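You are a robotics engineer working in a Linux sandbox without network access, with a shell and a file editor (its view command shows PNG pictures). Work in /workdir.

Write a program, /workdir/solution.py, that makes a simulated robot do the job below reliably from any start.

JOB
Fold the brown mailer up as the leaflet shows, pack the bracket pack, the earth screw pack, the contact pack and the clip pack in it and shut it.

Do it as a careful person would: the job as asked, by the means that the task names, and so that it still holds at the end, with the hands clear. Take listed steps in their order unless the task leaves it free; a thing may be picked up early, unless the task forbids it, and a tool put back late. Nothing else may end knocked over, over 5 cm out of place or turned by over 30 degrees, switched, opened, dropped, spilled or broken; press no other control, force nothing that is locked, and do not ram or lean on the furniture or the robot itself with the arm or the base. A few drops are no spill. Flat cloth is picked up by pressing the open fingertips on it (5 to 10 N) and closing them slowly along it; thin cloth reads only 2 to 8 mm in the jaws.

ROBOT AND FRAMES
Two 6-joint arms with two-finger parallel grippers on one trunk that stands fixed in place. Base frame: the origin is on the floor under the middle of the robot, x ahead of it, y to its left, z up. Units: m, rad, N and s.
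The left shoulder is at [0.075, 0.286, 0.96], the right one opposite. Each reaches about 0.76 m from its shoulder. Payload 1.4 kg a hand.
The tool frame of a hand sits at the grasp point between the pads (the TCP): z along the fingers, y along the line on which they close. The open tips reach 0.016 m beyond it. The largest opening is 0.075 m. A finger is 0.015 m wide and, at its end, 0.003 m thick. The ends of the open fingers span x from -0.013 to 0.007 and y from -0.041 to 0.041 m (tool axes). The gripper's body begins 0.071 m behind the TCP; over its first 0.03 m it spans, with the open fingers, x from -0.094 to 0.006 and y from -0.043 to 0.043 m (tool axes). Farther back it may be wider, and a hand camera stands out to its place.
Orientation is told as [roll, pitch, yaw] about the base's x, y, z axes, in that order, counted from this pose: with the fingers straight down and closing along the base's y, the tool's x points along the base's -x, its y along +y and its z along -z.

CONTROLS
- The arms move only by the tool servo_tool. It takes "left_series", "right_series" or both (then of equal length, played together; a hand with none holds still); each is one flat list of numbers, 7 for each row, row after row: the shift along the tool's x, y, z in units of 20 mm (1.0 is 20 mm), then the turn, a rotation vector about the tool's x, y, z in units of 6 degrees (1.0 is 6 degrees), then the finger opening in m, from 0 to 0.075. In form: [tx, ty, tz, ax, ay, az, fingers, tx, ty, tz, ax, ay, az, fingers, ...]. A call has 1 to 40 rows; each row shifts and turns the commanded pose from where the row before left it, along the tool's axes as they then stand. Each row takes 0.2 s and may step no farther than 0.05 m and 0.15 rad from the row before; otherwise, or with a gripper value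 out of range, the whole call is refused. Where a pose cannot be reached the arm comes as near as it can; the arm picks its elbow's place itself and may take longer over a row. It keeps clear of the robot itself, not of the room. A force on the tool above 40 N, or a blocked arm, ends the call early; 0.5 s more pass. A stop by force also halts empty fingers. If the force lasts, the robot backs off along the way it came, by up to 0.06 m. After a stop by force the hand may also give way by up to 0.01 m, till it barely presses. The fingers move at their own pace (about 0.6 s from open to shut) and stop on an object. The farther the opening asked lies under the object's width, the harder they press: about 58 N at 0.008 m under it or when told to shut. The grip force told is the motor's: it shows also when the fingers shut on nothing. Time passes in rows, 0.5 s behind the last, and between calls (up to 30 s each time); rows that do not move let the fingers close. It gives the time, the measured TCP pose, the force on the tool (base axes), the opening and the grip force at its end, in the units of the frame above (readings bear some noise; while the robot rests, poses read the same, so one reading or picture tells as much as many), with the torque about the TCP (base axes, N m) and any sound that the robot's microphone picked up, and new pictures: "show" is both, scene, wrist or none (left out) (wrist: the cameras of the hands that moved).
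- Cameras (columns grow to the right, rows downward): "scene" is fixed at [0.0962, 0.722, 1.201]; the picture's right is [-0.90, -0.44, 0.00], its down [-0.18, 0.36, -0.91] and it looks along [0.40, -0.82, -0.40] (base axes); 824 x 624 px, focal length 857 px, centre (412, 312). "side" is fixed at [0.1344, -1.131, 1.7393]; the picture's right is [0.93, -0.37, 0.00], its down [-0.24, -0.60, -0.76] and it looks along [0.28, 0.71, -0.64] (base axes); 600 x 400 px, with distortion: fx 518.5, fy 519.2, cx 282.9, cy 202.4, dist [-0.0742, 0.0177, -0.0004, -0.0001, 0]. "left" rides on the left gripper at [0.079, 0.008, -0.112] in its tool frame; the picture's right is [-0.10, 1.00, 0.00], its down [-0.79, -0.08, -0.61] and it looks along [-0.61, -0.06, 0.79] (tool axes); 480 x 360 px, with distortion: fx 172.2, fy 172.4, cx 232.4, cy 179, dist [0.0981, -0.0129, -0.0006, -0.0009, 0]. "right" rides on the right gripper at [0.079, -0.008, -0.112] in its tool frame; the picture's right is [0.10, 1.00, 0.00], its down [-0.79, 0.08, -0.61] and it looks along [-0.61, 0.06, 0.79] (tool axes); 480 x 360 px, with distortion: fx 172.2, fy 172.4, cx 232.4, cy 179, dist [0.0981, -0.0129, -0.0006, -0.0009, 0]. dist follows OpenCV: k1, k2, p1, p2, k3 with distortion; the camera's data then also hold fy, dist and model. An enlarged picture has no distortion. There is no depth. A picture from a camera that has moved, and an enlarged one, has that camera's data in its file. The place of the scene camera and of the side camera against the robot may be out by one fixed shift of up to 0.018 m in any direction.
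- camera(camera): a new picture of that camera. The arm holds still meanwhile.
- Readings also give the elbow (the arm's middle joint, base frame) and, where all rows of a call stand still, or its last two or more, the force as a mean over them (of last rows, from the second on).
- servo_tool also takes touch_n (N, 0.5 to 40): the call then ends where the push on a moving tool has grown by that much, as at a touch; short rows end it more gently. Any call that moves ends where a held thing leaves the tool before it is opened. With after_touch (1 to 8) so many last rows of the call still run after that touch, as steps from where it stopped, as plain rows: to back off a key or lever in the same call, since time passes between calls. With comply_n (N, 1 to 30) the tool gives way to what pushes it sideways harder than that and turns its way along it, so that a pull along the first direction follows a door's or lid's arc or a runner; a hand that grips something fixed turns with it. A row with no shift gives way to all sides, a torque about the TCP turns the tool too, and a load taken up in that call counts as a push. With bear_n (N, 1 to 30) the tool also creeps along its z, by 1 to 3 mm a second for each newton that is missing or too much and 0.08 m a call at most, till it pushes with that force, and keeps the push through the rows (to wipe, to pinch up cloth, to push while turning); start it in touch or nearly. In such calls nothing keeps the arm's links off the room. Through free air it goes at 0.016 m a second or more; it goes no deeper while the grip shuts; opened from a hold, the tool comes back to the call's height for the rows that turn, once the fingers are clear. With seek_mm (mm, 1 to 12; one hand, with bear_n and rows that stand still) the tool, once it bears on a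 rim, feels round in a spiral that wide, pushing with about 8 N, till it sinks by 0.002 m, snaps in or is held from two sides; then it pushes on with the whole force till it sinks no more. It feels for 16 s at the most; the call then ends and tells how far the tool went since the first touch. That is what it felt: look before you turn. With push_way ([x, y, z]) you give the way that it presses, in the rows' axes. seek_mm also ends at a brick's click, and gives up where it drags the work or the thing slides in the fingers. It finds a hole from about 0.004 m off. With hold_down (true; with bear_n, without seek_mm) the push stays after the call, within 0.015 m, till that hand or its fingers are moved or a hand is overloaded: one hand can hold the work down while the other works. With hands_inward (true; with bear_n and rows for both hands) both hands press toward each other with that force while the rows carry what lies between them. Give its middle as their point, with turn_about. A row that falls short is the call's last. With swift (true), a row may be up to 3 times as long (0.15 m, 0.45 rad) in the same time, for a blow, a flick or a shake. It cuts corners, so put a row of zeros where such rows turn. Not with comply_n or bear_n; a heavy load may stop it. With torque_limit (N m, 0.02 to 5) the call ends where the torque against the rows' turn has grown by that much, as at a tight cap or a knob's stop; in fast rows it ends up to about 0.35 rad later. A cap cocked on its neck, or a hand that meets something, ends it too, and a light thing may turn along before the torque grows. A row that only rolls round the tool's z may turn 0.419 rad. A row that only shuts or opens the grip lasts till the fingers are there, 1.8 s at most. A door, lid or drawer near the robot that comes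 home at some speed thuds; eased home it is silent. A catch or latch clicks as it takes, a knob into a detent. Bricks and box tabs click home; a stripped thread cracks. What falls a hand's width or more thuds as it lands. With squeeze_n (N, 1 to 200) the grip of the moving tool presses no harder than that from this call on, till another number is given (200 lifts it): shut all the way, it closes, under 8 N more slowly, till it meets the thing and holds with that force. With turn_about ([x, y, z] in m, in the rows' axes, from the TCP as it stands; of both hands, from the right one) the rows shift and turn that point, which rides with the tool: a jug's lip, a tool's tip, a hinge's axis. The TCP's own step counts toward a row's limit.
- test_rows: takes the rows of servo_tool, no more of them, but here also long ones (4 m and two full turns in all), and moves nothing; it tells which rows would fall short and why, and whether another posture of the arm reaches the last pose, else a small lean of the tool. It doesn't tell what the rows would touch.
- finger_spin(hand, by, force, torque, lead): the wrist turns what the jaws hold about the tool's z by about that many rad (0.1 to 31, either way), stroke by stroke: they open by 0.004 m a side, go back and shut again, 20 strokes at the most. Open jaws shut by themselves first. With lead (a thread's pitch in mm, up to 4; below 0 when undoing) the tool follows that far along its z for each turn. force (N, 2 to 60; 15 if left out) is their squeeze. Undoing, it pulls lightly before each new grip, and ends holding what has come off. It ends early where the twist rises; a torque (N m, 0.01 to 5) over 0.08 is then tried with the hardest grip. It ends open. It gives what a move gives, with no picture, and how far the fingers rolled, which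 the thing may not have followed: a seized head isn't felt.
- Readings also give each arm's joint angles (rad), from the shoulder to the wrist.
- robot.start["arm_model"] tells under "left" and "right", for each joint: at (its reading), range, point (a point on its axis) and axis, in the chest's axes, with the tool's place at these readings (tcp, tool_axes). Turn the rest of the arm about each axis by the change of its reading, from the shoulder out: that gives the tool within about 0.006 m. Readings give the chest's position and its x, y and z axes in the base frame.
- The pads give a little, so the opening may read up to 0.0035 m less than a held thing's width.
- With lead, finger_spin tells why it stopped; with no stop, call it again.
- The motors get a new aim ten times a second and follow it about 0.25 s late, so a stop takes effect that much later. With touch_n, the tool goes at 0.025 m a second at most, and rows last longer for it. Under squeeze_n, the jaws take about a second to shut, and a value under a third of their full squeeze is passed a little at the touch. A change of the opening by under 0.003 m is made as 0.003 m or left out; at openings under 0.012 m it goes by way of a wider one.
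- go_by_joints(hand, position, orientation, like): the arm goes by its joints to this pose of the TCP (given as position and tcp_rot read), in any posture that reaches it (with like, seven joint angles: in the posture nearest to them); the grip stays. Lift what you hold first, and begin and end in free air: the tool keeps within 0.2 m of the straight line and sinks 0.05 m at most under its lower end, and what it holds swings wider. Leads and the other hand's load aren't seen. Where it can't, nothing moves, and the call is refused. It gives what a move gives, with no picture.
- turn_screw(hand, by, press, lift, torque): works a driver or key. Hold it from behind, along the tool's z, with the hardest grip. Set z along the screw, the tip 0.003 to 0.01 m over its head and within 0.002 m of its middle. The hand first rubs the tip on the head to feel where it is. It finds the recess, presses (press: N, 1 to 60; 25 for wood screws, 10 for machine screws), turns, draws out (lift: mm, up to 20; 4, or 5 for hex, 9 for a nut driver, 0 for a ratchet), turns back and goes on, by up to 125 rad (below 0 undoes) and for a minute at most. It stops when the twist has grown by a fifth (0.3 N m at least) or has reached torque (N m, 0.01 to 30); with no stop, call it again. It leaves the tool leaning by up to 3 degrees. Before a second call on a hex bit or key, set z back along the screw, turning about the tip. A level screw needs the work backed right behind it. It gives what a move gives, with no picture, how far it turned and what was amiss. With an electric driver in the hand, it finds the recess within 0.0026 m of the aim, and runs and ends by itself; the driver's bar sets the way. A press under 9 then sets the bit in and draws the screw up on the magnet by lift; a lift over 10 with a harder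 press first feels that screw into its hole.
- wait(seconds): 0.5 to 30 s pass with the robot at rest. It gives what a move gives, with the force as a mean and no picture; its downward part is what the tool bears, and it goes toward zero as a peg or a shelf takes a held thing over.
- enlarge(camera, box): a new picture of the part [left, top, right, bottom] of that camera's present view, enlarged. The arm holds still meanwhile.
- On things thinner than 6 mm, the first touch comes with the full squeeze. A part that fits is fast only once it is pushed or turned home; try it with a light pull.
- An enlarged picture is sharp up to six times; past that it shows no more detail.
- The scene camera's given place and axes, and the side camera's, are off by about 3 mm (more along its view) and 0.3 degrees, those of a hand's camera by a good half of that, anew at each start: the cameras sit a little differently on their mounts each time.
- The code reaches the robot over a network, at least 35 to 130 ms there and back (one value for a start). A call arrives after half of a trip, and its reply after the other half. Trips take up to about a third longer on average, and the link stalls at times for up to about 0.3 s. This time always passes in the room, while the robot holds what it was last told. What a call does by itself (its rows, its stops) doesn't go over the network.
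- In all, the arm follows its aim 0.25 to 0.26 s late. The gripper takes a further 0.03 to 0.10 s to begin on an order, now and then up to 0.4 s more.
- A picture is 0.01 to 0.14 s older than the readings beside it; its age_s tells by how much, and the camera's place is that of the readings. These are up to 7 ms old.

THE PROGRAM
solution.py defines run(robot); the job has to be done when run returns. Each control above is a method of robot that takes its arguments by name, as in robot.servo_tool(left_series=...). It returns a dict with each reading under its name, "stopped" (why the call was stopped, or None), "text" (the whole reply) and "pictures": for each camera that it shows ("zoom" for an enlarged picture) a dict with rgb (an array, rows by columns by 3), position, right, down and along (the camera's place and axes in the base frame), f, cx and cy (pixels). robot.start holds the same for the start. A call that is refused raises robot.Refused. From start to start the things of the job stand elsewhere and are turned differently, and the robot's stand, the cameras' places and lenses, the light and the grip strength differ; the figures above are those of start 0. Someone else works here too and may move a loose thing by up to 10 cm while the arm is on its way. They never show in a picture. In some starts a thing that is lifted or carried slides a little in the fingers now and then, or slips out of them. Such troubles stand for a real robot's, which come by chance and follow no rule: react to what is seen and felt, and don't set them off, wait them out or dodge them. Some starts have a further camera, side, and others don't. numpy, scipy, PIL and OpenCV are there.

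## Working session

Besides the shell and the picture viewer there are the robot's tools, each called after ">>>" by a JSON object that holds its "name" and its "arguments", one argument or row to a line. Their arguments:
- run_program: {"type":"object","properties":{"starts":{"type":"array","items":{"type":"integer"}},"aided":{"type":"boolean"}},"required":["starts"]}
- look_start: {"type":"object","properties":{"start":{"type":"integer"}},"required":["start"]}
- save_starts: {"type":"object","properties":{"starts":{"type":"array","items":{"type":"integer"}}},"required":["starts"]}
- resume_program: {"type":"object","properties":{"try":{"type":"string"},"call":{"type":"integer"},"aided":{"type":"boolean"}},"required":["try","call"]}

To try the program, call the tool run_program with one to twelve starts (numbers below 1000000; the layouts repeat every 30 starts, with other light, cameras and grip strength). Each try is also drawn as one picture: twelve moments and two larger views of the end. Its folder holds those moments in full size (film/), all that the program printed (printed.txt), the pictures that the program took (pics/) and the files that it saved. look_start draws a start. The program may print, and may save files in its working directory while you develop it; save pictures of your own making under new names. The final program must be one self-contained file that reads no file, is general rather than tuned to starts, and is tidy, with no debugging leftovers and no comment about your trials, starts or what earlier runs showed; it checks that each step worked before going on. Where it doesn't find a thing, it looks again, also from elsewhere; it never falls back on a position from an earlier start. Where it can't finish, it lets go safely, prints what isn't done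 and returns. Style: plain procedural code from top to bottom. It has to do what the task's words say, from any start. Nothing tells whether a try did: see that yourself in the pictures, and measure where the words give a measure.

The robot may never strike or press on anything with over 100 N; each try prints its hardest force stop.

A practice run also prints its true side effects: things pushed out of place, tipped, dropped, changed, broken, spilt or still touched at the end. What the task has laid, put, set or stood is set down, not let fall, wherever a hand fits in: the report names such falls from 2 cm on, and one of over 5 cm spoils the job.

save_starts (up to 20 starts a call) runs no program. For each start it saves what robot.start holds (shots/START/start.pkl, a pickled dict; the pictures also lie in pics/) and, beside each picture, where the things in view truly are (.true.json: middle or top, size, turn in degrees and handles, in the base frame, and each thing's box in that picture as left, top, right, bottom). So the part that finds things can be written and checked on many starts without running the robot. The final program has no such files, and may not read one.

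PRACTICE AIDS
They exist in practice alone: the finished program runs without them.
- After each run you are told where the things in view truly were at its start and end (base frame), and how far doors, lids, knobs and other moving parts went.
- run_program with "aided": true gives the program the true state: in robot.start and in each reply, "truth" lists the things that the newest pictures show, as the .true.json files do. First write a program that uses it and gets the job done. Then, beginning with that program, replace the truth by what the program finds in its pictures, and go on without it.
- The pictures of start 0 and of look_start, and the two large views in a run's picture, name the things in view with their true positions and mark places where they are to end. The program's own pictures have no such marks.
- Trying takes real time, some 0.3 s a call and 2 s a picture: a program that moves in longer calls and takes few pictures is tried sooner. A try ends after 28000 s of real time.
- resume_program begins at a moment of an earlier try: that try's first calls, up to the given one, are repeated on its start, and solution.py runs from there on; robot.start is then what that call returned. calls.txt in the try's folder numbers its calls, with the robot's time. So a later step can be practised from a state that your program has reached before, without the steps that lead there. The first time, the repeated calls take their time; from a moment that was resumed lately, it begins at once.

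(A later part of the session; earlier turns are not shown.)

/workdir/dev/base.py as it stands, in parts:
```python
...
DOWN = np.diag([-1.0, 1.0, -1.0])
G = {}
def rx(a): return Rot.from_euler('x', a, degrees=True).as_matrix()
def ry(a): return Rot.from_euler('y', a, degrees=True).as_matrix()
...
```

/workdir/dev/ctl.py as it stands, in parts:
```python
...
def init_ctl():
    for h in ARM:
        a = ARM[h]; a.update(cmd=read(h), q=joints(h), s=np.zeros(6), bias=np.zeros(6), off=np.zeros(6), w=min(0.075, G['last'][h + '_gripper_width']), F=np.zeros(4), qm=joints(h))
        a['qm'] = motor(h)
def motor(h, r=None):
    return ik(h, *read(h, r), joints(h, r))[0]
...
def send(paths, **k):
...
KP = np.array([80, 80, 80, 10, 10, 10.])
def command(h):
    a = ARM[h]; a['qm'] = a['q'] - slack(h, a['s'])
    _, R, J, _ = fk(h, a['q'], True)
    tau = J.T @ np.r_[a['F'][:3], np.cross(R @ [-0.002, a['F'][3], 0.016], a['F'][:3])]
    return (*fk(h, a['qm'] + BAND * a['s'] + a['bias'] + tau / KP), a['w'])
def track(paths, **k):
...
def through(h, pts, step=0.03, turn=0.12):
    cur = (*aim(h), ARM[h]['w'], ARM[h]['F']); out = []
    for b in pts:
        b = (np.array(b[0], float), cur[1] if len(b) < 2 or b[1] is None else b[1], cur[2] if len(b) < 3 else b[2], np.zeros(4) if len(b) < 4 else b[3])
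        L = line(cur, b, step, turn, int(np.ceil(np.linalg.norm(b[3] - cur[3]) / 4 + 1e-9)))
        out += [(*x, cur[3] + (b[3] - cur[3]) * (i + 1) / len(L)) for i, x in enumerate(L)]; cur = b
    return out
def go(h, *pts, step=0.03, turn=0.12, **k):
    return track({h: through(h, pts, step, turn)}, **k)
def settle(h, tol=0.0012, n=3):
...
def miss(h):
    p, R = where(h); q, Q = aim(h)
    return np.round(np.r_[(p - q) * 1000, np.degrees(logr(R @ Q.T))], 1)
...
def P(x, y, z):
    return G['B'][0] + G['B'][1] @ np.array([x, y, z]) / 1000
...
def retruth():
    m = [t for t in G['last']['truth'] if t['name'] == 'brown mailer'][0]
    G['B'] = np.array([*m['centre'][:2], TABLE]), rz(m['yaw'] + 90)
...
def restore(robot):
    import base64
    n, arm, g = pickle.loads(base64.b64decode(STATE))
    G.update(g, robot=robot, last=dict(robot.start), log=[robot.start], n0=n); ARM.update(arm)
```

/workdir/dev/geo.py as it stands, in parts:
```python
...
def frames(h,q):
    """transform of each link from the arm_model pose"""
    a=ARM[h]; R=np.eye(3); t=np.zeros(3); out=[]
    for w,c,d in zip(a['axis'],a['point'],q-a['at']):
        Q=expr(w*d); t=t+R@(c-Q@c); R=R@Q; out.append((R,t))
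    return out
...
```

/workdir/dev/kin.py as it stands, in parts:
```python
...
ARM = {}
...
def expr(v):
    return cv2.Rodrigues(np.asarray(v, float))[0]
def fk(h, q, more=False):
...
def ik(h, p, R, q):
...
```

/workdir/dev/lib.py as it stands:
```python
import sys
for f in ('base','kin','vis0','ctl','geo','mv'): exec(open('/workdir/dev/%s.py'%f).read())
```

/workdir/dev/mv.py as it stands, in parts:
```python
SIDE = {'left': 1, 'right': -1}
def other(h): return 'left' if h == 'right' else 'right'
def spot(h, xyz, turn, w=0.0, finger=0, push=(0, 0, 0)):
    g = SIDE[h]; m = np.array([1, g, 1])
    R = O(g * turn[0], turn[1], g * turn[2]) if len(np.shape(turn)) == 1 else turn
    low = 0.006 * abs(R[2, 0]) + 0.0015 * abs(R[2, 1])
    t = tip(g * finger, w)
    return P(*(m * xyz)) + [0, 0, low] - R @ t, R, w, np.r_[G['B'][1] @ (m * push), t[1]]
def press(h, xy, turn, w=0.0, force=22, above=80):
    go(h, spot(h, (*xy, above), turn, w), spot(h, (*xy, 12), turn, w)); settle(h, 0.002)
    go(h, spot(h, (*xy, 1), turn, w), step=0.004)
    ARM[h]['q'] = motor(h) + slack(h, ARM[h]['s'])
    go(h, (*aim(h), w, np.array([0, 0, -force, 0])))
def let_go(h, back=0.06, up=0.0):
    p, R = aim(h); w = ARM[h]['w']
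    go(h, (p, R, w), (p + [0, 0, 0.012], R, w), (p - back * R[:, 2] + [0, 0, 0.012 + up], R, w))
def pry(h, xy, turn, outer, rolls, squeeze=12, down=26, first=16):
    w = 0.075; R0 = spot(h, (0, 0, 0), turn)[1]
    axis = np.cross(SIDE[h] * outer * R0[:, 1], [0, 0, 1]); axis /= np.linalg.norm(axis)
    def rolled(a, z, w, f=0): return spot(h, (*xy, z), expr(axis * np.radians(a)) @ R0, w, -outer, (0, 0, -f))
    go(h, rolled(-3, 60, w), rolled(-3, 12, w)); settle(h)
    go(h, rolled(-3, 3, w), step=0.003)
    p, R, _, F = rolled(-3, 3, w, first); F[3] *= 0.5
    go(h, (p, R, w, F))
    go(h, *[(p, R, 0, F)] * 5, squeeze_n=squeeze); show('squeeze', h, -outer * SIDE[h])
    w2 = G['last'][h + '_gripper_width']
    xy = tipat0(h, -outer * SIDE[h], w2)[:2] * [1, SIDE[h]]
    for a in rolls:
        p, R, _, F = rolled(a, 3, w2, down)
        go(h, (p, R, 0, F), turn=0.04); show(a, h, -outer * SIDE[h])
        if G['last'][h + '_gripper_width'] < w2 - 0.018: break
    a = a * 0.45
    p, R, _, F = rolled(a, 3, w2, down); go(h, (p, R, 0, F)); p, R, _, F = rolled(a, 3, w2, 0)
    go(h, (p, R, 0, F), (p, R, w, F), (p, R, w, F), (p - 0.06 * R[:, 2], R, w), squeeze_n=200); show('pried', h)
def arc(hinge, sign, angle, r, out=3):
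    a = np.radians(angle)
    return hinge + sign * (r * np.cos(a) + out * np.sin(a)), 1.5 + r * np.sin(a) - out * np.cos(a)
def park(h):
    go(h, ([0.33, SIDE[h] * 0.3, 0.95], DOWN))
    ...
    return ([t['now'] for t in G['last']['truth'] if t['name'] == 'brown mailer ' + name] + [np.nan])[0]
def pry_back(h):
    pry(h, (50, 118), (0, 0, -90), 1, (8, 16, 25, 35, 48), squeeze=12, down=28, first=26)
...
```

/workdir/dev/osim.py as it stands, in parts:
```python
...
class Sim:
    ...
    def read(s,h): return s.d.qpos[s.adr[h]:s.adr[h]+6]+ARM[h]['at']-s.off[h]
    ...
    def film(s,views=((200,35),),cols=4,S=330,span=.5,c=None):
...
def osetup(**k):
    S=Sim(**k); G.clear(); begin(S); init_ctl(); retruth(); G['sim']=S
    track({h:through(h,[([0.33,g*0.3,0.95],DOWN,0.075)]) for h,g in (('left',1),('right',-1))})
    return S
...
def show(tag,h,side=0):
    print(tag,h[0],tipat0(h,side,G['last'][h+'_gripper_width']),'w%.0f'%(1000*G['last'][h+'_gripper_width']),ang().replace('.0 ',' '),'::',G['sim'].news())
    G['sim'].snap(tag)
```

```bash
cd /workdir/dev; python - <<'E'
s=open('mv.py').read()
s=s[:s.index('def pry_back')]
s+='''
def normal(sign, angle, f):
    a = np.radians(angle)
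    return np.array([-sign * f * np.sin(a), 0, f * np.cos(a)])
def front_wall(h, push=10):
    o = other(h); w = 0.04; y = 40
    press(o, (20, 45), (-40, -8, -90), force=28); show('hold', o)
    def at(x, z, pitch, F=(0, 0, 0)): return spot(h, (x, y, z), (-15, pitch, -90), w, -1, F)
    go(h, at(-132, 60, -10), at(-132, 10, -10)); settle(h)
    go(h, at(-132, 0, -10), at(-132, 0, -10, (0, 0, -2)), step=0.004); show('down', h, -SIDE[h])
    go(h, at(-126, 0, -10, (push / 2, 0, -2)), at(-126, 0, -10, (push, 0, 0)), step=0.003); show('push', h, -SIDE[h])
    def edge(a, pitch):
        x, z = arc(-61.5, -1, a, 64.6, 1.5); return at(x, z, pitch, (push, 0, 3.5))
    for a, pitch in ((5, -12), (12, -17), (22, -22), (32, -24)):
        go(h, edge(a, pitch), step=0.004); show(a, h, -SIDE[h])
    def on(a, r, out, f=3.5): return at(*arc(-61.5, -1, a, r, out), -24, normal(-1, a, f))
    go(h, on(45, 56, 6, 5), on(60, 48, 5), step=0.008); show(60, h, -SIDE[h])
    go(h, on(75, 46, 4), on(90, 46, 4), step=0.012); show(90, h, -SIDE[h])
    go(h, on(105, 46, 4), on(120, 46, 3), on(135, 46, 3), step=0.012); show(135, h, -SIDE[h])
    go(h, on(150, 48, 2), on(165, 50, 2), step=0.012); show(165, h, -SIDE[h])
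    for f in (5, 10, 20):
        go(h, on(175, 50, 2, f)); show('f%d' % f, h, -SIDE[h])
    go(h, *[on(a, 52, 3, 0) for a in range(165, 59, -15)], at(-105, 90, -24), step=0.02); show('back', h)
    let_go(o, 0.1); show('done', o)
def back_lift(h, push=5):
    o = other(h); w = 0.075; r = 200
    press(o, (20, 20), (-25, 0, -90), 0.06, force=28); show('hold', o)
    def at(a, y, roll, pitch, F=(0, 0, 0), dz=0):
        x, z = arc(61.5, 1, a, r, 1.5); return spot(h, (x, y, z + dz), (roll, pitch, 0), w, 1, F)
    go(h, at(0, 97, -10, -42, dz=60), at(0, 97, -10, -42, dz=10)); settle(h)
    go(h, at(0, 97, -10, -42), at(0, 97, -10, -42, (0, 0, -2)), step=0.004); show('down', h, SIDE[h])
    go(h, at(0, 88.5, -10, -42, (0, -push / 2, -2)), at(0, 88.5, -10, -42, (0, -push, 0)), step=0.003); show('push', h, SIDE[h])
    for a, roll in ((2, -10), (6, -15), (12, -25), (20, -40), (30, -55)):
        go(h, at(a, 88.5, roll, -42, (0, -push, 1.2)), step=0.008); show(a, h, SIDE[h])
'''
open('mv.py','w').write(s)
E
cat > /tmp/t.py <<'E'
exec(open('/workdir/dev/lib.py').read()); exec(open('/workdir/dev/osim.py').read())
S=osetup(box=(.41,0,0),mu=0.55)
front_wall('left'); retruth(); park('right'); back_lift('left')
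S.frames=S.frames[::2]
S.film(((270,15),),5,300,.6)
E
time python /tmp/t.py
```

```text
hold r [ 20.1 -44.4   6.4] w0  | 410 0 0 a0 t0 :: r.f+1.0>base:31
down l [-133.    41.     1.8] w40  | 410 0 0 a0 t0 :: l.f-1.0>table:16 r.f+1.0>base:32
push l [-124.4   41.8    1.8] w41  | 412 1 0 a-1 t0 :: l.f-1.0>fw:9 l.f-1.0>table:11 r.f+1.0>base:34
5 l [-68.9  20.6  35.5] w40  | 417 1 0 a-3 t0 :: l.f-1.0>fw:9 r.f+1.0>base:36
12 l [-55.1  16.   55.9] w40  | 417 1 0 a-3 t0 :: r.f+1.0>base:33
22 l [-56.6  18.4  69. ] w40  | 417 1 0 a-3 t0 :: r.f+1.0>base:31
32 l [-53.6  20.1  80.2] w40  | 417 2 0 a-3 t0 :: r.f+1.0>base:31
60 l [-66.7  31.1  57.7] w40  | 417 2 0 a-3 t0 :: r.f+1.0>base:31
90 l [-43.7  34.8  61.3] w40  | 417 2 0 a-3 t0 :: r.f+1.0>base:31
135 l [-20.6  40.   39.2] w40  | 417 2 0 a-3 t0 :: r.f+1.0>base:31 WARN {'l.l5.0/r.l5.0': 15}
165 l [-19.1  46.5  10. ] w40  | 417 2 0 a-3 t0 :: r.f+1.0>base:31 WARN {'l.l5.0/r.l5.0': 3, 'l.f+1.2/r.f+1.2': 2}
f5 l [-20.9  47.5   4.8] w40  | 417 2 0 a-3 t0 :: l.f-1.0>base:13 r.f+1.0>base:31 WARN {'l.l5.0/r.f+1.2': 2}
f10 l [-20.7  47.4   4.8] w40  | 417 2 0 a-3 t0 :: l.f-1.0>base:11 r.f+1.0>base:31 WARN {'l.l5.0/r.f+1.2': 2, 'l.f+1.2/r.f+1.2': 4}
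f20 l [-20.4  47.3   4.7] w40  | 417 2 0 a-3 t0 :: l.f-1.0>base:21 r.f+1.0>base:31 WARN {'l.l5.0/r.f+1.2': 2, 'l.f+1.2/r.f+1.2': 4}
back l [-85.2  42.1 100.5] w40  | 417 2 0 a-3 t0 :: l.f-1.0>base:21 r.f+1.0>base:32 WARN {'l.l5.0/r.f+1.2': 1, 'l.l5.0/r.l5.0': 0, 'l.f+1.2/r.l5.0': 8}
done r [   6.4 -108.2   94.3] w0  | 417 2 0 a-3 t0 :: r.f+1.0>base:30
hold r [ 19.7 -20.    5.2] w60  | 417 2 0 a-3 t0 :: r.f+1.0>base:15 r.f-1.0>base:18
down l [260.9  98.5   4.1] w75  | 417 2 0 a-3 t0 :: l.f+1.0>table:7 r.f+1.0>base:18 r.f-1.0>base:21 WARN {'l.f+1.0/r.f+1.2': 12, 'l.f-1.1/r.f+1.2': -22, 'l.f-1.1/r.l5.0': -29, 'l.l5.0/r.l3.2': -25, 'l.f-1.2/r.l5.0': -12}
push l [261.7  92.8   4.2] w75  | 417 2 0 a-3 t0 :: l.f+1.0>table:9 l.f+1.0>tf:6 r.f+1.0>base:18 r.f-1.0>base:18
2 l [262.   91.7  14.6] w75 bwa=2 li=2 | 417 2 0 a-3 t0 :: l.f+1.0>tf:6 r.f+1.0>base:19 r.f-1.0>base:19
6 l [259.4  84.2  26.4] w75 bwa=4 li=3 | 417 1 0 a-4 t0 :: l.f+1.0>tf:5 r.f+1.0>base:20 r.f-1.0>base:19
12 l [256.4  84.1  45.9] w75 bwa=8 li=6 | 417 1 0 a-4 t0 :: l.f+1.0>tf:5 r.f+1.0>base:20 r.f-1.0>base:19
20 l [248.6  84.2  72.4] w75 bwa=16 li=7 | 417 1 0 a-4 t0 :: l.f+1.0>tf:5 r.f+1.0>base:18 r.f-1.0>base:18
30 l [233.5  84.3 103.3] w75 bwa=27 li=6 | 417 1 0 a-4 t0 :: l.f+1.0>tf:4 r.f+1.0>base:18 r.f-1.0>base:18
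real	0m5.563s
user	0m5.576s
sys	0m0.092s
```

```bash
cd /workdir/dev; python - <<'E'
s=open('mv.py').read()
a=s.index('def pry(');b=s.index('def arc(')
s=s[:a]+s[b:s.index('def front_wall')]
s+='''
def pry(h, anchor, hinge, turn, outer, rolls, squeeze=16, down=24):
    w = 0.075; R0 = spot(h, (0, 0, 0), turn)[1]; f = -outer * SIDE[h]
    axis = np.cross(SIDE[h] * outer * R0[:, 1], [0, 0, 1]); axis /= np.linalg.norm(axis)
    def rolled(xy, a, z, w, f=0): return spot(h, (*xy, z), expr(axis * np.radians(a)) @ R0, w, -outer, (0, 0, -f))
    go(h, rolled(anchor, -3, 60, w), rolled(anchor, -3, 12, w)); settle(h)
    go(h, rolled(anchor, -3, 3, w), step=0.003)
    p, R, _, F = rolled(anchor, -3, 3, w, 16); F[3] *= 0.5
    go(h, (p, R, w, F))
    go(h, *[(p, R, 0, F)] * 5, squeeze_n=squeeze); show('squeeze', h, f)
    w2 = 0.061
    for a in rolls:
        p, R, _, F = rolled(hinge, a, 3, w2, down)
        go(h, (p, R, 0, F), turn=0.04); show(a, h, f)
    go(h, rolled(hinge, a, 3, w, down), rolled(hinge, a, 3, w, down), rolled(hinge, a, 3, w), rolled(hinge, a, 15, w), rolled(hinge, a / 2, 70, w), squeeze_n=200); show('pried', h)
def pry_front(h):
    pry(h, (-52, 55), (-60, 55), (-20, 0, -90), -1, (10, 25, 42))
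def front_wall(h):
    o = other(h); w = 0.04; y = 55; f = -SIDE[h]
    press(o, (20, 55), (-45, -8, -90), force=24); show('hold', o)
    def at(x, z, F=(0, 0, 0)): return spot(h, (x, y, z), (-20, -24, -90), w, -1, F)
    go(h, at(-138, 60), at(-132, 8)); settle(h)
    go(h, at(-128, 2), at(-114, 3), step=0.005); show('under', h, f)
    go(h, at(-100, 14), at(-88, 27), step=0.005); show('up', h, f)
    def on(a, r, out, f=3.5): return at(*arc(-61.5, -1, a, r, out), normal(-1, a, f))
    go(h, on(60, 44, 6), step=0.008); show(60, h, f)
    go(h, on(75, 46, 4), on(90, 46, 4), step=0.012); show(90, h, f)
    go(h, on(105, 46, 4), on(120, 46, 3), on(135, 46, 3), step=0.012); show(135, h, f)
    go(h, on(150, 48, 2), step=0.012); show(150, h, f)
    go(h, on(165, 50, 2), step=0.012); show(165, h, f)
    for n in (5, 10, 20):
        go(h, on(175, 50, 2, n)); show('f%d' % n, h, f)
    go(h, *[on(a, 52, 3, 0) for a in range(165, 59, -15)], at(-105, 90), step=0.02); show('back', h)
    go(h, spot(h, (-60, 200, 150), (-20, -24, -45), 0.075))
    let_go(o, 0.1); show('done', o)
def back_lift(h, push=5):
    o = other(h); w = 0.075; r = 200; f = SIDE[h]
    def at(a, y, turn, F=(0, 0, 0), dz=0, out=1.5):
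        x, z = arc(61.5, 1, a, r, out); return spot(h, (x, y, z + dz), turn, w, 1, F)
    t = (-10, -42, 0)
    go(h, spot(h, (100, 200, 150), t, w), at(0, 97, t, dz=60))
    press(o, (-12, 35), (-35, 0, -90), 0.045, force=28, above=110); show('hold', o)
    go(h, at(0, 97, t, dz=10)); settle(h)
    go(h, at(0, 97, t), at(0, 97, t, (0, 0, -2)), step=0.004); show('down', h, f)
    go(h, at(0, 88.5, t, (0, -push / 2, -2)), at(0, 88.5, t, (0, -push, 0)), step=0.003); show('push', h, f)
    for a, roll in ((2, -10), (6, -15), (12, -25), (20, -40), (30, -55)):
        go(h, at(a, 88.5, (roll, -42, 0), (0, -push, 1.2)), step=0.008); show(a, h, f)
    for a, y, turn in ((45, 62, (-62, -32, -25)), (60, 62, (-65, -22, -50)), (78, 62, (-65, -12, -70)), (95, 62, (-65, -5, -85))):
        go(h, at(a, y, turn, out=4), step=0.015); show(a, h, f)
    go(h, *[at(a, 62, t, out=4) for a, t in ((78, (-65, -12, -70)), (60, (-65, -22, -60)), (42, (-65, -25, -50)))], at(42, 180, (-65, -25, -50), out=4)); show('back', h)
    let_go(o, 0.1); show('done', o)
'''
open('mv.py','w').write(s)
E
cat > /tmp/t.py <<'E'
exec(open('/workdir/dev/lib.py').read()); exec(open('/workdir/dev/osim.py').read())
S=osetup(box=(.41,0,0),mu=0.8)
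pry_front('left'); retruth(); front_wall('left'); retruth(); S.frames=[]; back_lift('left')
S.film(((270,15),),5,300,.6)
E
time python /tmp/t.py
```

```text
squeeze l [-62.3  54.6   4.6] w61  | 408 0 0 a0 t0 :: l.f+1.0>base:31 l.f-1.0>fw:17 l.f-1.0>table:33
10 l [-66.8  50.8   4.8] w59 fwa=13 | 408 0 0 a0 t0 :: l.f+1.0>base:27 l.f+1.0>fw:29 l.f-1.0>fw:19 l.f-1.0>table:1
25 l [-68.6  51.4   6.3] w56 fwa=26 | 408 0 0 a0 t0 :: l.f+1.0>fw:29 l.f-1.0>fw:22
42 l [-73.7  53.2   5.1] w0 fwa=3 | 404 2 1 a0 t1 :: l.f+1.0>fw:30 l.f-1.0>fw:22
pried l [-96.6  55.1  86.4] w75 fwa=9 | 404 1 0 a0 t0 :: l.f+1.0>fw:23
hold r [ 20.2 -54.3   6.8] w0 fwa=9 | 404 2 0 a0 t0 :: r.f+1.0>base:26
under l [-125.4   57.2    2.6] w40 fwa=8 | 404 2 0 a0 t0 :: l.f-1.0>fw:2 l.f-1.0>table:2 r.f+1.0>base:26
up l [-116.8   63.4   16. ] w40 fwa=20 | 408 4 0 a-2 t0 :: l.f-1.0>fw:5 l.f-1.0>table:2 r.f+1.0>base:29
60 l [-108.8   63.9   30. ] w40 fwa=34 | 409 4 0 a-2 t0 :: l.f-1.0>fw:6 r.f+1.0>base:26
90 l [-80.   64.8  45.1] w40 fwa=59 | 415 4 0 a-5 t0 :: l.f-1.0>fw:10 r.f+1.0>base:26
135 l [-54.9  63.   26.6] w40 fwa=76 | 416 4 0 a-5 t0 :: l.f-1.0>fw:7 l.f-1.1>fw:3 r.f+1.0>base:26
150 l [-51.   64.   14.7] w40 fwa=76 | 417 4 0 a-6 t0 :: l.f-1.0>fw:8 l.f-1.1>fw:3 r.f+1.0>base:25
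165 l [-47.5  65.2   2.3] w40 fwa=77 | 418 4 0 a-6 t0 :: l.f-1.0>fw:6 l.f-1.0>table:8 l.f-1.1>fw:6 r.f+1.0>base:25
f5 l [-47.5  65.2   2.2] w40 fwa=77 | 418 4 0 a-6 t0 :: l.f-1.0>table:16 l.f-1.1>fw:3 r.f+1.0>base:26
f10 l [-47.5  65.2   2.2] w40 fwa=77 | 418 4 0 a-6 t0 :: l.f-1.0>table:21 l.f-1.1>fw:3 r.f+1.0>base:26
f20 l [-47.5  65.2   2.2] w40 fwa=77 | 418 4 0 a-6 t0 :: l.f-1.0>table:31 l.f-1.1>fw:3 r.f+1.0>base:26
back l [-84.4  58.3 101.1] w40 fwa=37 | 419 5 0 a-7 t0 :: l.f-1.0>fw:3 l.f-1.0>table:30 l.f-1.1>fw:5 r.f+1.0>base:26
done r [   7.6 -124.2   89.6] w0 fwa=37 | 419 5 0 a-7 t0 :: r.f+1.0>base:26
  IK short left [0.6732 0.0362 0.8214] 0.0033 [0.4  1.42 0.28 0.69 1.64 0.33]
hold r [-11.9 -35.    6.4] w45 fwa=37 | 419 5 0 a-7 t0 :: r.f+1.0>base:13 r.f-1.0>base:20
down l [260.1  96.3   4.2] w75 fwa=37 | 419 5 0 a-7 t0 :: l.f+1.0>table:9 r.f+1.0>base:16 r.f-1.0>base:20
push l [260.5  91.9   4.7] w75 fwa=37 | 419 5 0 a-7 t0 :: l.f+1.0>table:7 l.f+1.0>tf:5 r.f+1.0>base:17 r.f-1.0>base:19
2 l [262.1  88.4  15.2] w75 bwa=2 fwa=37 li=2 | 420 4 0 a-8 t0 :: l.f+1.0>tf:5 r.f+1.0>base:20 r.f-1.0>base:22
6 l [260.7  78.2  29.2] w75 bwa=5 fwa=37 li=4 | 421 3 0 a-8 t0 :: l.f+1.0>tf:5 r.f+1.0>base:22 r.f-1.0>base:21
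12 l [257.6  77.2  49.2] w75 bwa=9 fwa=37 li=7 | 421 3 0 a-8 t0 :: l.f+1.0>tf:4 r.f+1.0>base:22 r.f-1.0>base:13
20 l [249.   77.   76.5] w75 bwa=18 fwa=37 li=7 | 421 3 0 a-9 t0 :: l.f+1.0>tf:4 r.f+1.0>base:22 r.f-1.0>base:21
30 l [232.9  77.1 107.4] w75 bwa=29 fwa=37 li=6 | 421 3 0 a-9 t0 :: l.f+1.0>tf:4 r.f+1.0>base:21 r.f-1.0>base:21
45 l [205.   58.7 145.5] w75 bwa=9 fwa=37 | 421 3 0 a-9 t0 :: l.f+1.0>tf:4 r.f+1.0>base:25 r.f-1.0>base:21
60 l [164.7  60.1 178.7] w75 bwa=9 fwa=37 | 421 3 0 a-9 t0 :: r.f+1.0>base:20 r.f-1.0>base:20
78 l [107.7  62.9 202.4] w75 bwa=9 fwa=37 | 421 3 0 a-9 t0 :: r.f+1.0>base:20 r.f-1.0>base:20
95 l [ 48.4  62.  207.1] w75 bwa=9 fwa=37 | 421 3 0 a-9 t0 :: r.f+1.0>base:20 r.f-1.0>base:20
back l [186.3 158.9 155.8] w75 bwa=9 fwa=37 | 422 3 0 a-9 t0 :: r.f+1.0>base:20 r.f-1.0>base:20
done r [-12.1 -92.4 100.2] w45 bwa=9 fwa=37 | 422 3 1 a-9 t0 :: r.f+1.0>base:20 r.f-1.0>base:12
real	0m7.011s
user	0m6.945s
sys	0m0.128s
```

```bash
cd /workdir/dev; python - <<'E'
s=open('ctl.py').read()
s=s.replace("bias=np.zeros(6), off","bias=np.zeros(6), load=np.zeros(6), off").replace("a['bias'] + tau / KP)","a['bias'] + a['load'] + tau / KP)")
s=s.replace("ARM.update(arm)","ARM.update(arm)\n    for a in ARM.values(): a.setdefault('load', np.zeros(6))")
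s+='''def follow(h, pts, limit=6, gain=0.8, step=0.015, turn=0.15, tag=None, f=0):
    a = ARM[h]
    for i, b in enumerate(pts):
        r = go(h, b, step=step, turn=turn)
        if r['stopped']: a['load'] *= 0; return False
        a['load'] += gain * (a['qm'] - motor(h))
        J = fk(h, a['q'], True)[2][:3]
        F = np.linalg.solve(J / KP @ J.T, J @ a['load'])
        a['load'] *= min(1, limit / (np.linalg.norm(F) + 1e-6))
        if tag and G.get('verbose', 1): show('%s%d e%s F%s' % (tag, i, miss(h)[:3].round(), F.round(1)), h, f)
    return True
def relax(h, pts, **k):
    a = ARM[h]; path = through(h, pts, **k); load = a['load'].copy(); out = []
    for i, (p, R, w, F) in enumerate(path):
        q, e = ik(h, p, R, a['q'])
        a['s'] = np.clip(a['s'] + (q - a['q']) / 0.003, -1, 1); a['q'] = q; a['w'] = w; a['F'] = F; a['load'] = load * (1 - (i + 1) / len(path))
        out.append(command(h))
    return send({h: out})
'''
open('ctl.py','w').write(s)
s=open('mv.py').read()
s=s[:s.index('def front_wall')]
s+='''def front_wall(h):
    o = other(h); w = 0.04; y = 55; f = -SIDE[h]
    press(o, (20, 55), (-45, -8, -90), force=24); show('hold', o)
    def at(x, z, F=(0, 0, 0)): return spot(h, (x, y, z), (-20, -24, -90), w, -1, F)
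    go(h, at(-138, 60), at(-132, 6)); settle(h)
    def under(a):
        x, z = arc(-61.5, -1, a, 63, 1.5); return at(x + 4, max(1, z - 13), normal(-1, a, min(3.3, (a - 12) / 8)))
    def on(a, f=3.8): return at(*arc(-61.5, -1, a, 51, 3), normal(-1, a, f))
    follow(h, [at(-127, 1)] + [under(a) for a in (14, 22, 32, 44, 56, 68)] + [on(a) for a in (82, 96, 110, 124, 138, 150, 162)], tag='s', f=f)
    for n in (5, 10, 20):
        go(h, on(172, n)); show('f%d' % n, h, f)
    relax(h, [on(a, 3.8 * (a - 75) / 100) for a in range(165, 74, -15)], step=0.02)
    go(h, at(-105, 90), spot(h, (-60, 200, 150), (-20, -24, -45), 0.075)); show('back', h)
    let_go(o, 0.1); show('done', o)
def back_lift(h, push=4.5):
    o = other(h); w = 0.075; r = 198; f = SIDE[h]
    def at(a, y, roll, F=(0, 0, 0), dz=0):
        x, z = arc(61.5, 1, a, r, 1.5)
        R = G['B'][1] @ ry(-a) @ rx(SIDE[h] * roll) @ ry(0.9 * a - 42) @ DOWN
        p, R, _, F = spot(h, (x, y, z + dz), R, w, 1, F)
        return p + (P(-np.sin(np.radians(a)), 0, np.cos(np.radians(a)) - 1) - P(0, 0, 0)) * 4, R, w, F
    go(h, spot(h, (100, 200, 150), (-10, -42, 0), w), at(0, 97, -10, dz=60))
    press(o, (-12, 35), (-35, 0, -90), 0.045, force=28, above=110); show('hold', o)
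    go(h, at(0, 97, -10, dz=10)); settle(h)
    go(h, at(0, 97, -10), at(0, 97, -10, (0, 0, -2)), step=0.004); show('down', h, f)
    go(h, at(0, 88.5, -10, (0, -push / 2, -2)), at(0, 88.5, -10, (0, -push, 0)), step=0.003); show('push', h, f)
    def up(a, roll, n=1.2): return at(a, 88.5, roll, normal(1, a, n) + [0, -push, 0])
    for a, roll in ((2, -10), (6, -17), (12, -27), (20, -37), (30, -42), (45, -45), (60, -45), (80, -45), (100, -45)):
        go(h, up(a, roll), step=0.01); show(a, h, f)
    go(h, up(80, -45, 0.7), up(62, -45, 0.3), at(50, 88.5, -45), at(50, 130, -45), spot(h, (150, 200, 200), (-30, -30, -30), w), step=0.02); show('back', h)
    let_go(o, 0.1); show('done', o)
def back_wall(h):
    o = other(h)
    def on(a, y=62, out=None, n=1.0):
        x, z = arc(61.5, 1, a, 208, np.interp(a, (40, 130), (24, 5)) if out is None else out)
        return spot(h, (x, y, z), (np.interp(a, (90, 150), (-62, -45)), np.interp(a, (40, 110), (-22, 0)), -90), 0, 0, normal(1, a, n * np.clip((a - 45) / 55, 0, 1)))
    press(o, (0, 190), (-15, 0, -90), 0.06, force=24, above=130); show('hold', o)
    go(h, on(35, 160), on(35)); show('behind', h)
    follow(h, [on(a) for a in (50, 65, 80, 95, 108, 120, 130, 138, 145, 149)], limit=2, step=0.025, tag='s')
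    let_go(o, 0.03, 0.05)
    turn = (-30, 0, -90)
    go(o, spot(o, (25, 120, 110), turn), spot(o, (18, 55, 50), turn)); settle(o)
    follow(o, [spot(o, (*np.insert(arc(61.5, 1, a, 52, 2), 1, 55),), turn, 0, 0, normal(1, a, n)) for a, n in ((148, 0), (156, 4), (164, 6), (170, 7))], limit=8, tag='p')
    for n in (10, 20):
        go(o, spot(o, (*np.insert(arc(61.5, 1, 174, 52, 2), 1, 55),), turn, 0, 0, normal(1, 174, n))); show('f%d' % n, o)
    relax(o, [spot(o, (18, 55, 45), turn)], step=0.008); go(o, spot(o, (25, 120, 110), turn), spot(o, (0, 250, 150), turn)); show('off', o)
    relax(h, [on(a) for a in range(140, 59, -16)], step=0.025); go(h, on(60, 180), spot(h, (0, 250, 150), turn)); show('done', h)
'''
open('mv.py','w').write(s)
E
cat > /tmp/t.py <<'E'
exec(open('/workdir/dev/lib.py').read()); exec(open('/workdir/dev/osim.py').read())
S=osetup(box=(.39,0,0),mu=float(sys.argv[1]),folds={'front wall':15})
front_wall('left'); retruth(); S.frames=[]; back_lift('left'); retruth(); back_wall('left')
S.frames=S.frames[::3]
S.film(((270,15),),4,350,.6)
E
time python /tmp/t.py 0.8 | cut -c1-190
```

```text
hold r [ 20.2 -54.2   6.8] w0 fwa=15 | 390 1 0 a0 t0 :: r.f+1.0>base:26
s0 e[-0. -0.  0.] F[ 0.  -0.  -0.1] l [-127.    55.     3.7] w40 fwa=15 | 390 1 0 a0 t0 :: r.f+1.0>base:26
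s1 e[-3. -1. -1.] F[ 0.7  0.2 -0.4] l [-122.1   53.9    4.3] w40 fwa=14 | 390 1 0 a0 t0 :: l.f-1.0>fw:1 r.f+1.0>base:26
s2 e[-3. -1. -1.] F[ 1.2  0.4 -0.3] l [-119.5   53.9   12.4] w40 fwa=22 | 390 1 0 a0 t0 :: l.f-1.0>fw:2 r.f+1.0>base:26
s3 e[-2. -1. -0.] F[ 1.8  0.5 -0.7] l [-114.3   54.1   22.8] w40 fwa=33 | 390 1 0 a-0 t0 :: l.f-1.0>fw:4 r.f+1.0>base:26
s4 e[-0. -0.  1.] F[ 2.3  0.4 -1.5] l [-104.3   54.9   34.5] w40 fwa=46 | 391 1 0 a-0 t0 :: l.f-1.0>fw:5 r.f+1.0>base:26
s5 e[ 4. -0.  3.] F[ 1.9  0.1 -2. ] l [-89.8  54.8  45. ] w40 fwa=62 | 391 1 0 a-0 t0 :: l.f-1.0>fw:5 r.f+1.0>base:26
s6 e[2. 1. 1.] F[ 1.7 -0.3 -2.5] l [-80.3  56.2  50.1] w40 fwa=71 | 392 2 0 a-1 t0 :: l.f-1.0>fw:4 r.f+1.0>base:26
s7 e[4. 2. 0.] F[ 0.4 -0.3 -1.3] l [-67.4  56.7  54.2] w40 fwa=84 | 393 2 0 a-1 t0 :: l.f-1.0>fw:4 r.f+1.0>base:29
s8 e[ 1.  1. -1.] F[-0.1 -0.3 -0.8] l [-58.2  56.4  54.5] w40 fwa=93 | 393 2 0 a-1 t0 :: l.f-1.0>fw:4 r.f+1.0>base:26
s9 e[-0.  1. -0.] F[ 0.  -0.5 -0.9] l [-47.3  56.   52.8] w40 fwa=105 | 393 2 0 a-1 t0 :: l.f-1.0>fw:4 r.f+1.0>base:26
s10 e[-4.  1.  2.] F[ 2.1 -1.2 -3.6] l [-39.6  55.6  49.8] w40 fwa=114 rfea=-9 | 393 2 0 a-2 t0 :: l.f-1.0>fw:9 r.f+1.0>base:26 r.l5.0>rfe:6
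s11 e[-4. -0.  4.] F[ 4.8 -2.  -7.5] l [-30.1  54.9  44.2] w40 fwa=126 rfea=-46 | 394 2 0 a-2 t0 :: l.f-1.0>fw:13 r.f+1.0>base:23 r.l5.0>rfe:8
s12 e[-2. -1.  7.] F[  6.4  -2.4 -10.1] l [-21.3  53.6  39. ] w40 fwa=134 rfea=-63 | 396 0 0 a-3 t0 :: l.f-1.0>fw:17 r.f+1.0>base:22 r.l5.0>rfe:10
s13 e[-0. -3. 12.] F[  7.7  -2.8 -13.2] l [-14.3  52.   35.1] w40 fwa=140 rfea=-69 | 398 -1 0 a-5 t0 :: l.f-1.0>fw:22 r.f+1.0>base:23 r.l5.0>rfe:13
f5 l [-5.4 50.2 24.9] w40 fwa=154 lfea=-19 rfea=-78 | 400 -3 0 a-6 t0 :: l.f-1.0>fw:27 r.f+1.0>base:24 r.l5.0>rfe:16
f10 l [-3.4 49.8 19.6] w40 fwa=161 lfea=-41 rfea=-83 | 400 -3 0 a-6 t0 :: l.f-1.0>fw:19 r.f+1.0>base:22 r.l5.0>rfe:8
f20 l [-1.  49.8  5.6] w40 fwa=180 lfea=-86 rfea=-86 | 400 -2 0 a-6 t0 :: l.f-1.0>base:4 l.f-1.0>fw:19 r.f+1.0>base:27 r.l5.0>rfe:7
back l [-59.9 199.9 153.1] w75 fwa=171 lfea=-72 rfea=-79 | 400 -2 0 a-6 t0 :: l.f-1.0>base:5 l.f-1.0>fw:11 r.f+1.0>base:27 r.l5.0>rfe:4
done r [   7.8 -124.2   89.6] w0 fwa=93 lfea=-58 rfea=-58 | 407 4 0 a-6 t0 :: r.f+1.0>base:25 r.l5.0>rfe:4
hold r [-10.4 -34.1   6.4] w45 fwa=89 lfea=-58 rfea=-58 | 407 4 0 a-6 t0 :: r.f+1.0>base:17 r.f+1.2>fw:2 r.f-1.0>base:17
down l [259.1  95.7   4.2] w75 fwa=88 lfea=-58 rfea=-58 | 407 4 0 a-6 t0 :: l.f+1.0>table:8 r.f+1.0>base:18 r.f+1.2>fw:1 r.f-1.0>base:18
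push l [259.3  92.1   4.5] w75 fwa=89 lfea=-58 rfea=-58 | 407 4 0 a-6 t0 :: l.f+1.0>table:6 l.f+1.0>tf:5 r.f+1.0>base:19 r.f+1.2>fw:1 r.f-1.0>base:20
2 l [260.3  89.3  16.7] w75 bwa=2 fwa=89 lfea=-58 li=2 rfea=-58 | 408 3 0 a-6 t0 :: l.f+1.0>tf:5 r.f+1.0>base:23 r.f+1.2>fw:1 r.f-1.0>base:21
6 l [258.   81.4  28.1] w75 bwa=5 fwa=89 lfea=-58 li=4 rfea=-58 | 408 3 0 a-6 t0 :: l.f+1.0>tf:5 r.f+1.0>base:23 r.f+1.2>fw:0 r.f-1.0>base:13
12 l [254.7  80.8  48.3] w75 bwa=9 fwa=89 lfea=-58 li=7 rfea=-58 | 408 3 0 a-7 t0 :: l.f+1.0>tf:4 r.f+1.0>base:22 r.f+1.2>fw:0 r.f-1.0>base:13
20 l [246.3  80.1  75.9] w75 bwa=17 fwa=89 lfea=-58 li=7 rfea=-58 | 408 2 0 a-7 t0 :: l.f+1.0>tf:4 r.f+1.0>base:22 r.f+1.2>fw:1 r.f-1.0>base:21
30 l [230.2  79.  107.3] w75 bwa=28 fwa=89 lfea=-58 li=6 rfea=-58 | 408 2 0 a-7 t0 :: l.f+1.0>tf:3 r.f+1.0>base:20 r.f+1.2>fw:1 r.f-1.0>base:21
45 l [190.2  63.1 156.7] w75 bwa=14 fwa=89 lfea=-58 rfea=-58 | 408 2 0 a-7 t0 :: l.f+1.0>tf:3 r.f+1.0>base:32 r.f+1.2>fw:1 r.f-1.0>base:21
60 l [145.6  58.  184.2] w75 bwa=14 fwa=89 lfea=-58 rfea=-58 | 408 2 0 a-7 t0 :: r.f+1.0>base:20 r.f+1.2>fw:1 r.f-1.0>base:20
80 l [ 81.6  60.1 203.1] w75 bwa=14 fwa=89 lfea=-58 rfea=-58 | 408 2 0 a-7 t0 :: r.f+1.0>base:20 r.f+1.2>fw:1 r.f-1.0>base:20
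100 l [ 15.9  61.7 199.6] w75 bwa=14 fwa=89 lfea=-58 rfea=-58 | 408 2 0 a-7 t0 :: r.f+1.0>base:20 r.f+1.2>fw:1 r.f-1.0>base:20
back l [150.3 199.7 204.5] w75 bwa=14 fwa=89 lfea=-58 rfea=-58 | 408 2 0 a-7 t0 :: r.f+1.0>base:20 r.f+1.2>fw:1 r.f-1.0>base:21
done r [-10.8 -91.4 100.3] w45 bwa=15 fwa=94 lfea=-58 rfea=-58 | 410 2 16 a-7 t14 :: r.f+1.0>base:20 r.f+1.1>fw:0 r.f+1.2>fw:1 r.f-1.0>base:12
hold r [  -0.4 -190.9    3.7] w60 bwa=14 fwa=93 lfea=-58 rfea=-58 | 408 2 0 a-7 t0 :: r.f+1.0>riw:23 r.f-1.0>riw:9
behind l [244.9  60.5 105.6] w0 bwa=14 fwa=93 lfea=-58 rfea=-58 | 408 1 0 a-7 t0 :: r.f+1.0>riw:26 r.f-1.0>riw:7
s0 e[-1. -3.  1.] F[-0.   0.4 -0. ] l [211.1  58.9 153.3] w0 bwa=14 fwa=93 lfea=-58 rfea=-58 | 408 1 0 a-7 t0 :: r.f+1.0>riw:26 r.f-1.0>riw:7
s1 e[-3. -4.  0.] F[0.2 1.1 0. ] l [164.   57.8 188.1] w0 bwa=14 fwa=93 lfea=-58 rfea=-58 | 408 1 0 a-7 t0 :: r.f+1.0>riw:26 r.f-1.0>riw:7
s2 e[-2. -0. -1.] F[0.6 1.  0.1] l [111.1  61.7 208.2] w0 bwa=14 fwa=93 lfea=-58 rfea=-58 | 408 1 0 a-7 t0 :: r.f+1.0>riw:26 r.f-1.0>riw:7
s3 e[-0.  4. -2.] F[ 0.9  0.2 -0. ] l [ 54.9  65.5 213.5] w0 bwa=14 fwa=93 lfea=-58 rfea=-58 | 408 1 0 a-7 t0 :: r.f+1.0>riw:26 r.f-1.0>riw:7
s4 e[-1.  1. -2.] F[ 0.9 -0.   0.1] l [  5.5  63.3 205.8] w0 bwa=14 fwa=93 lfea=-58 rfea=-58 | 407 1 0 a-7 t0 :: r.f+1.0>riw:26 r.f-1.0>riw:7
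s5 e[-0.  1. -1.] F[ 0.9 -0.1  0.3] l [-36.6  62.7 189. ] w0 bwa=14 fwa=93 lfea=-58 rfea=-58 | 407 0 0 a-7 t0 :: r.f+1.0>riw:26 r.f-1.0>riw:7
s6 e[ 0.  0. -0.] F[ 0.8 -0.2  0.4] l [-68.3  62.4 168.1] w0 bwa=14 fwa=93 lfea=-58 rfea=-58 | 407 0 0 a-7 t0 :: r.f+1.0>riw:26 r.f-1.0>riw:7
s7 e[ 0.  0. -0.] F[ 0.7 -0.2  0.5] l [-89.4  62.2 148.6] w0 bwa=14 fwa=93 lfea=-58 rfea=-58 | 407 0 0 a-7 t0 :: r.f+1.0>riw:26 r.f-1.0>riw:8
s8 e[ 0.  0. -0.] F[ 0.6 -0.2  0.5] l [-105.5   62.1  129.2] w0 bwa=14 fwa=93 lfea=-58 rfea=-58 | 407 0 0 a-7 t0 :: r.f+1.0>riw:25 r.f-1.0>riw:8
s9 e[ 0. -0.  0.] F[ 0.6 -0.2  0.6] l [-113.8   62.   117.2] w0 bwa=14 fwa=93 lfea=-58 rfea=-58 | 407 -0 0 a-7 t0 :: r.f+1.0>riw:25 r.f-1.0>riw:8
p0 e[-1.  0. -0.] F[ 0.1 -0.1  0.1] r [ 17.7 -54.6  33.6] w0 bwa=15 fwa=94 lfea=-58 rfea=-58 | 409 -0 16 a-7 t14 :: r.f+1.0>riw:25 r.f-1.0>riw:8
p1 e[-17.  -7. -14.] F[ 0.7 -0.5  3.5] r [ -2.3 -64.8  12.8] w0 bwa=14 fwa=94 lfea=-58 rfea=-58 | 406 -0 2 a-7 t2 :: 
p2 e[-15.  -8. -10.] F[ 1.6 -0.1  5.4] r [ -2.3 -65.8  10. ] w0 bwa=14 fwa=94 lfea=-58 rfea=-58 | 407 -0 4 a-7 t4 :: 
p3 e[-3. -4. -4.] F[1.4 0.  6.6] r [  8.4 -59.5  10.8] w0 bwa=14 fwa=94 lfea=-58 rfea=-58 | 407 -0 6 a-7 t5 :: r.f+1.0>base:0
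f10 r [  6.5 -61.5   5.9] w0 bwa=14 fwa=93 lfea=-58 rfea=-58 | 406 -0 0 a-7 t0 :: r.f+1.0>base:4 r.f-1.0>base:8
f20 r [  6.5 -61.4   5.8] w0 bwa=14 fwa=93 lfea=-58 rfea=-58 | 406 -0 0 a-7 t0 :: r.f+1.0>base:7 r.f-1.0>base:10
off r [   0.1 -249.9  152.9] w0 bwa=15 fwa=94 lfea=-58 rfea=-58 | 404 -6 16 a-7 t14 :: r.f+1.0>base:6 r.f-1.0>base:10
done l [  0.9 252.  153.6] w0 bwa=15 fwa=94 lfea=-58 rfea=-58 | 404 -6 16 a-7 t14 :: 
real	0m7.617s
user	0m7.609s
sys	0m0.124s
```

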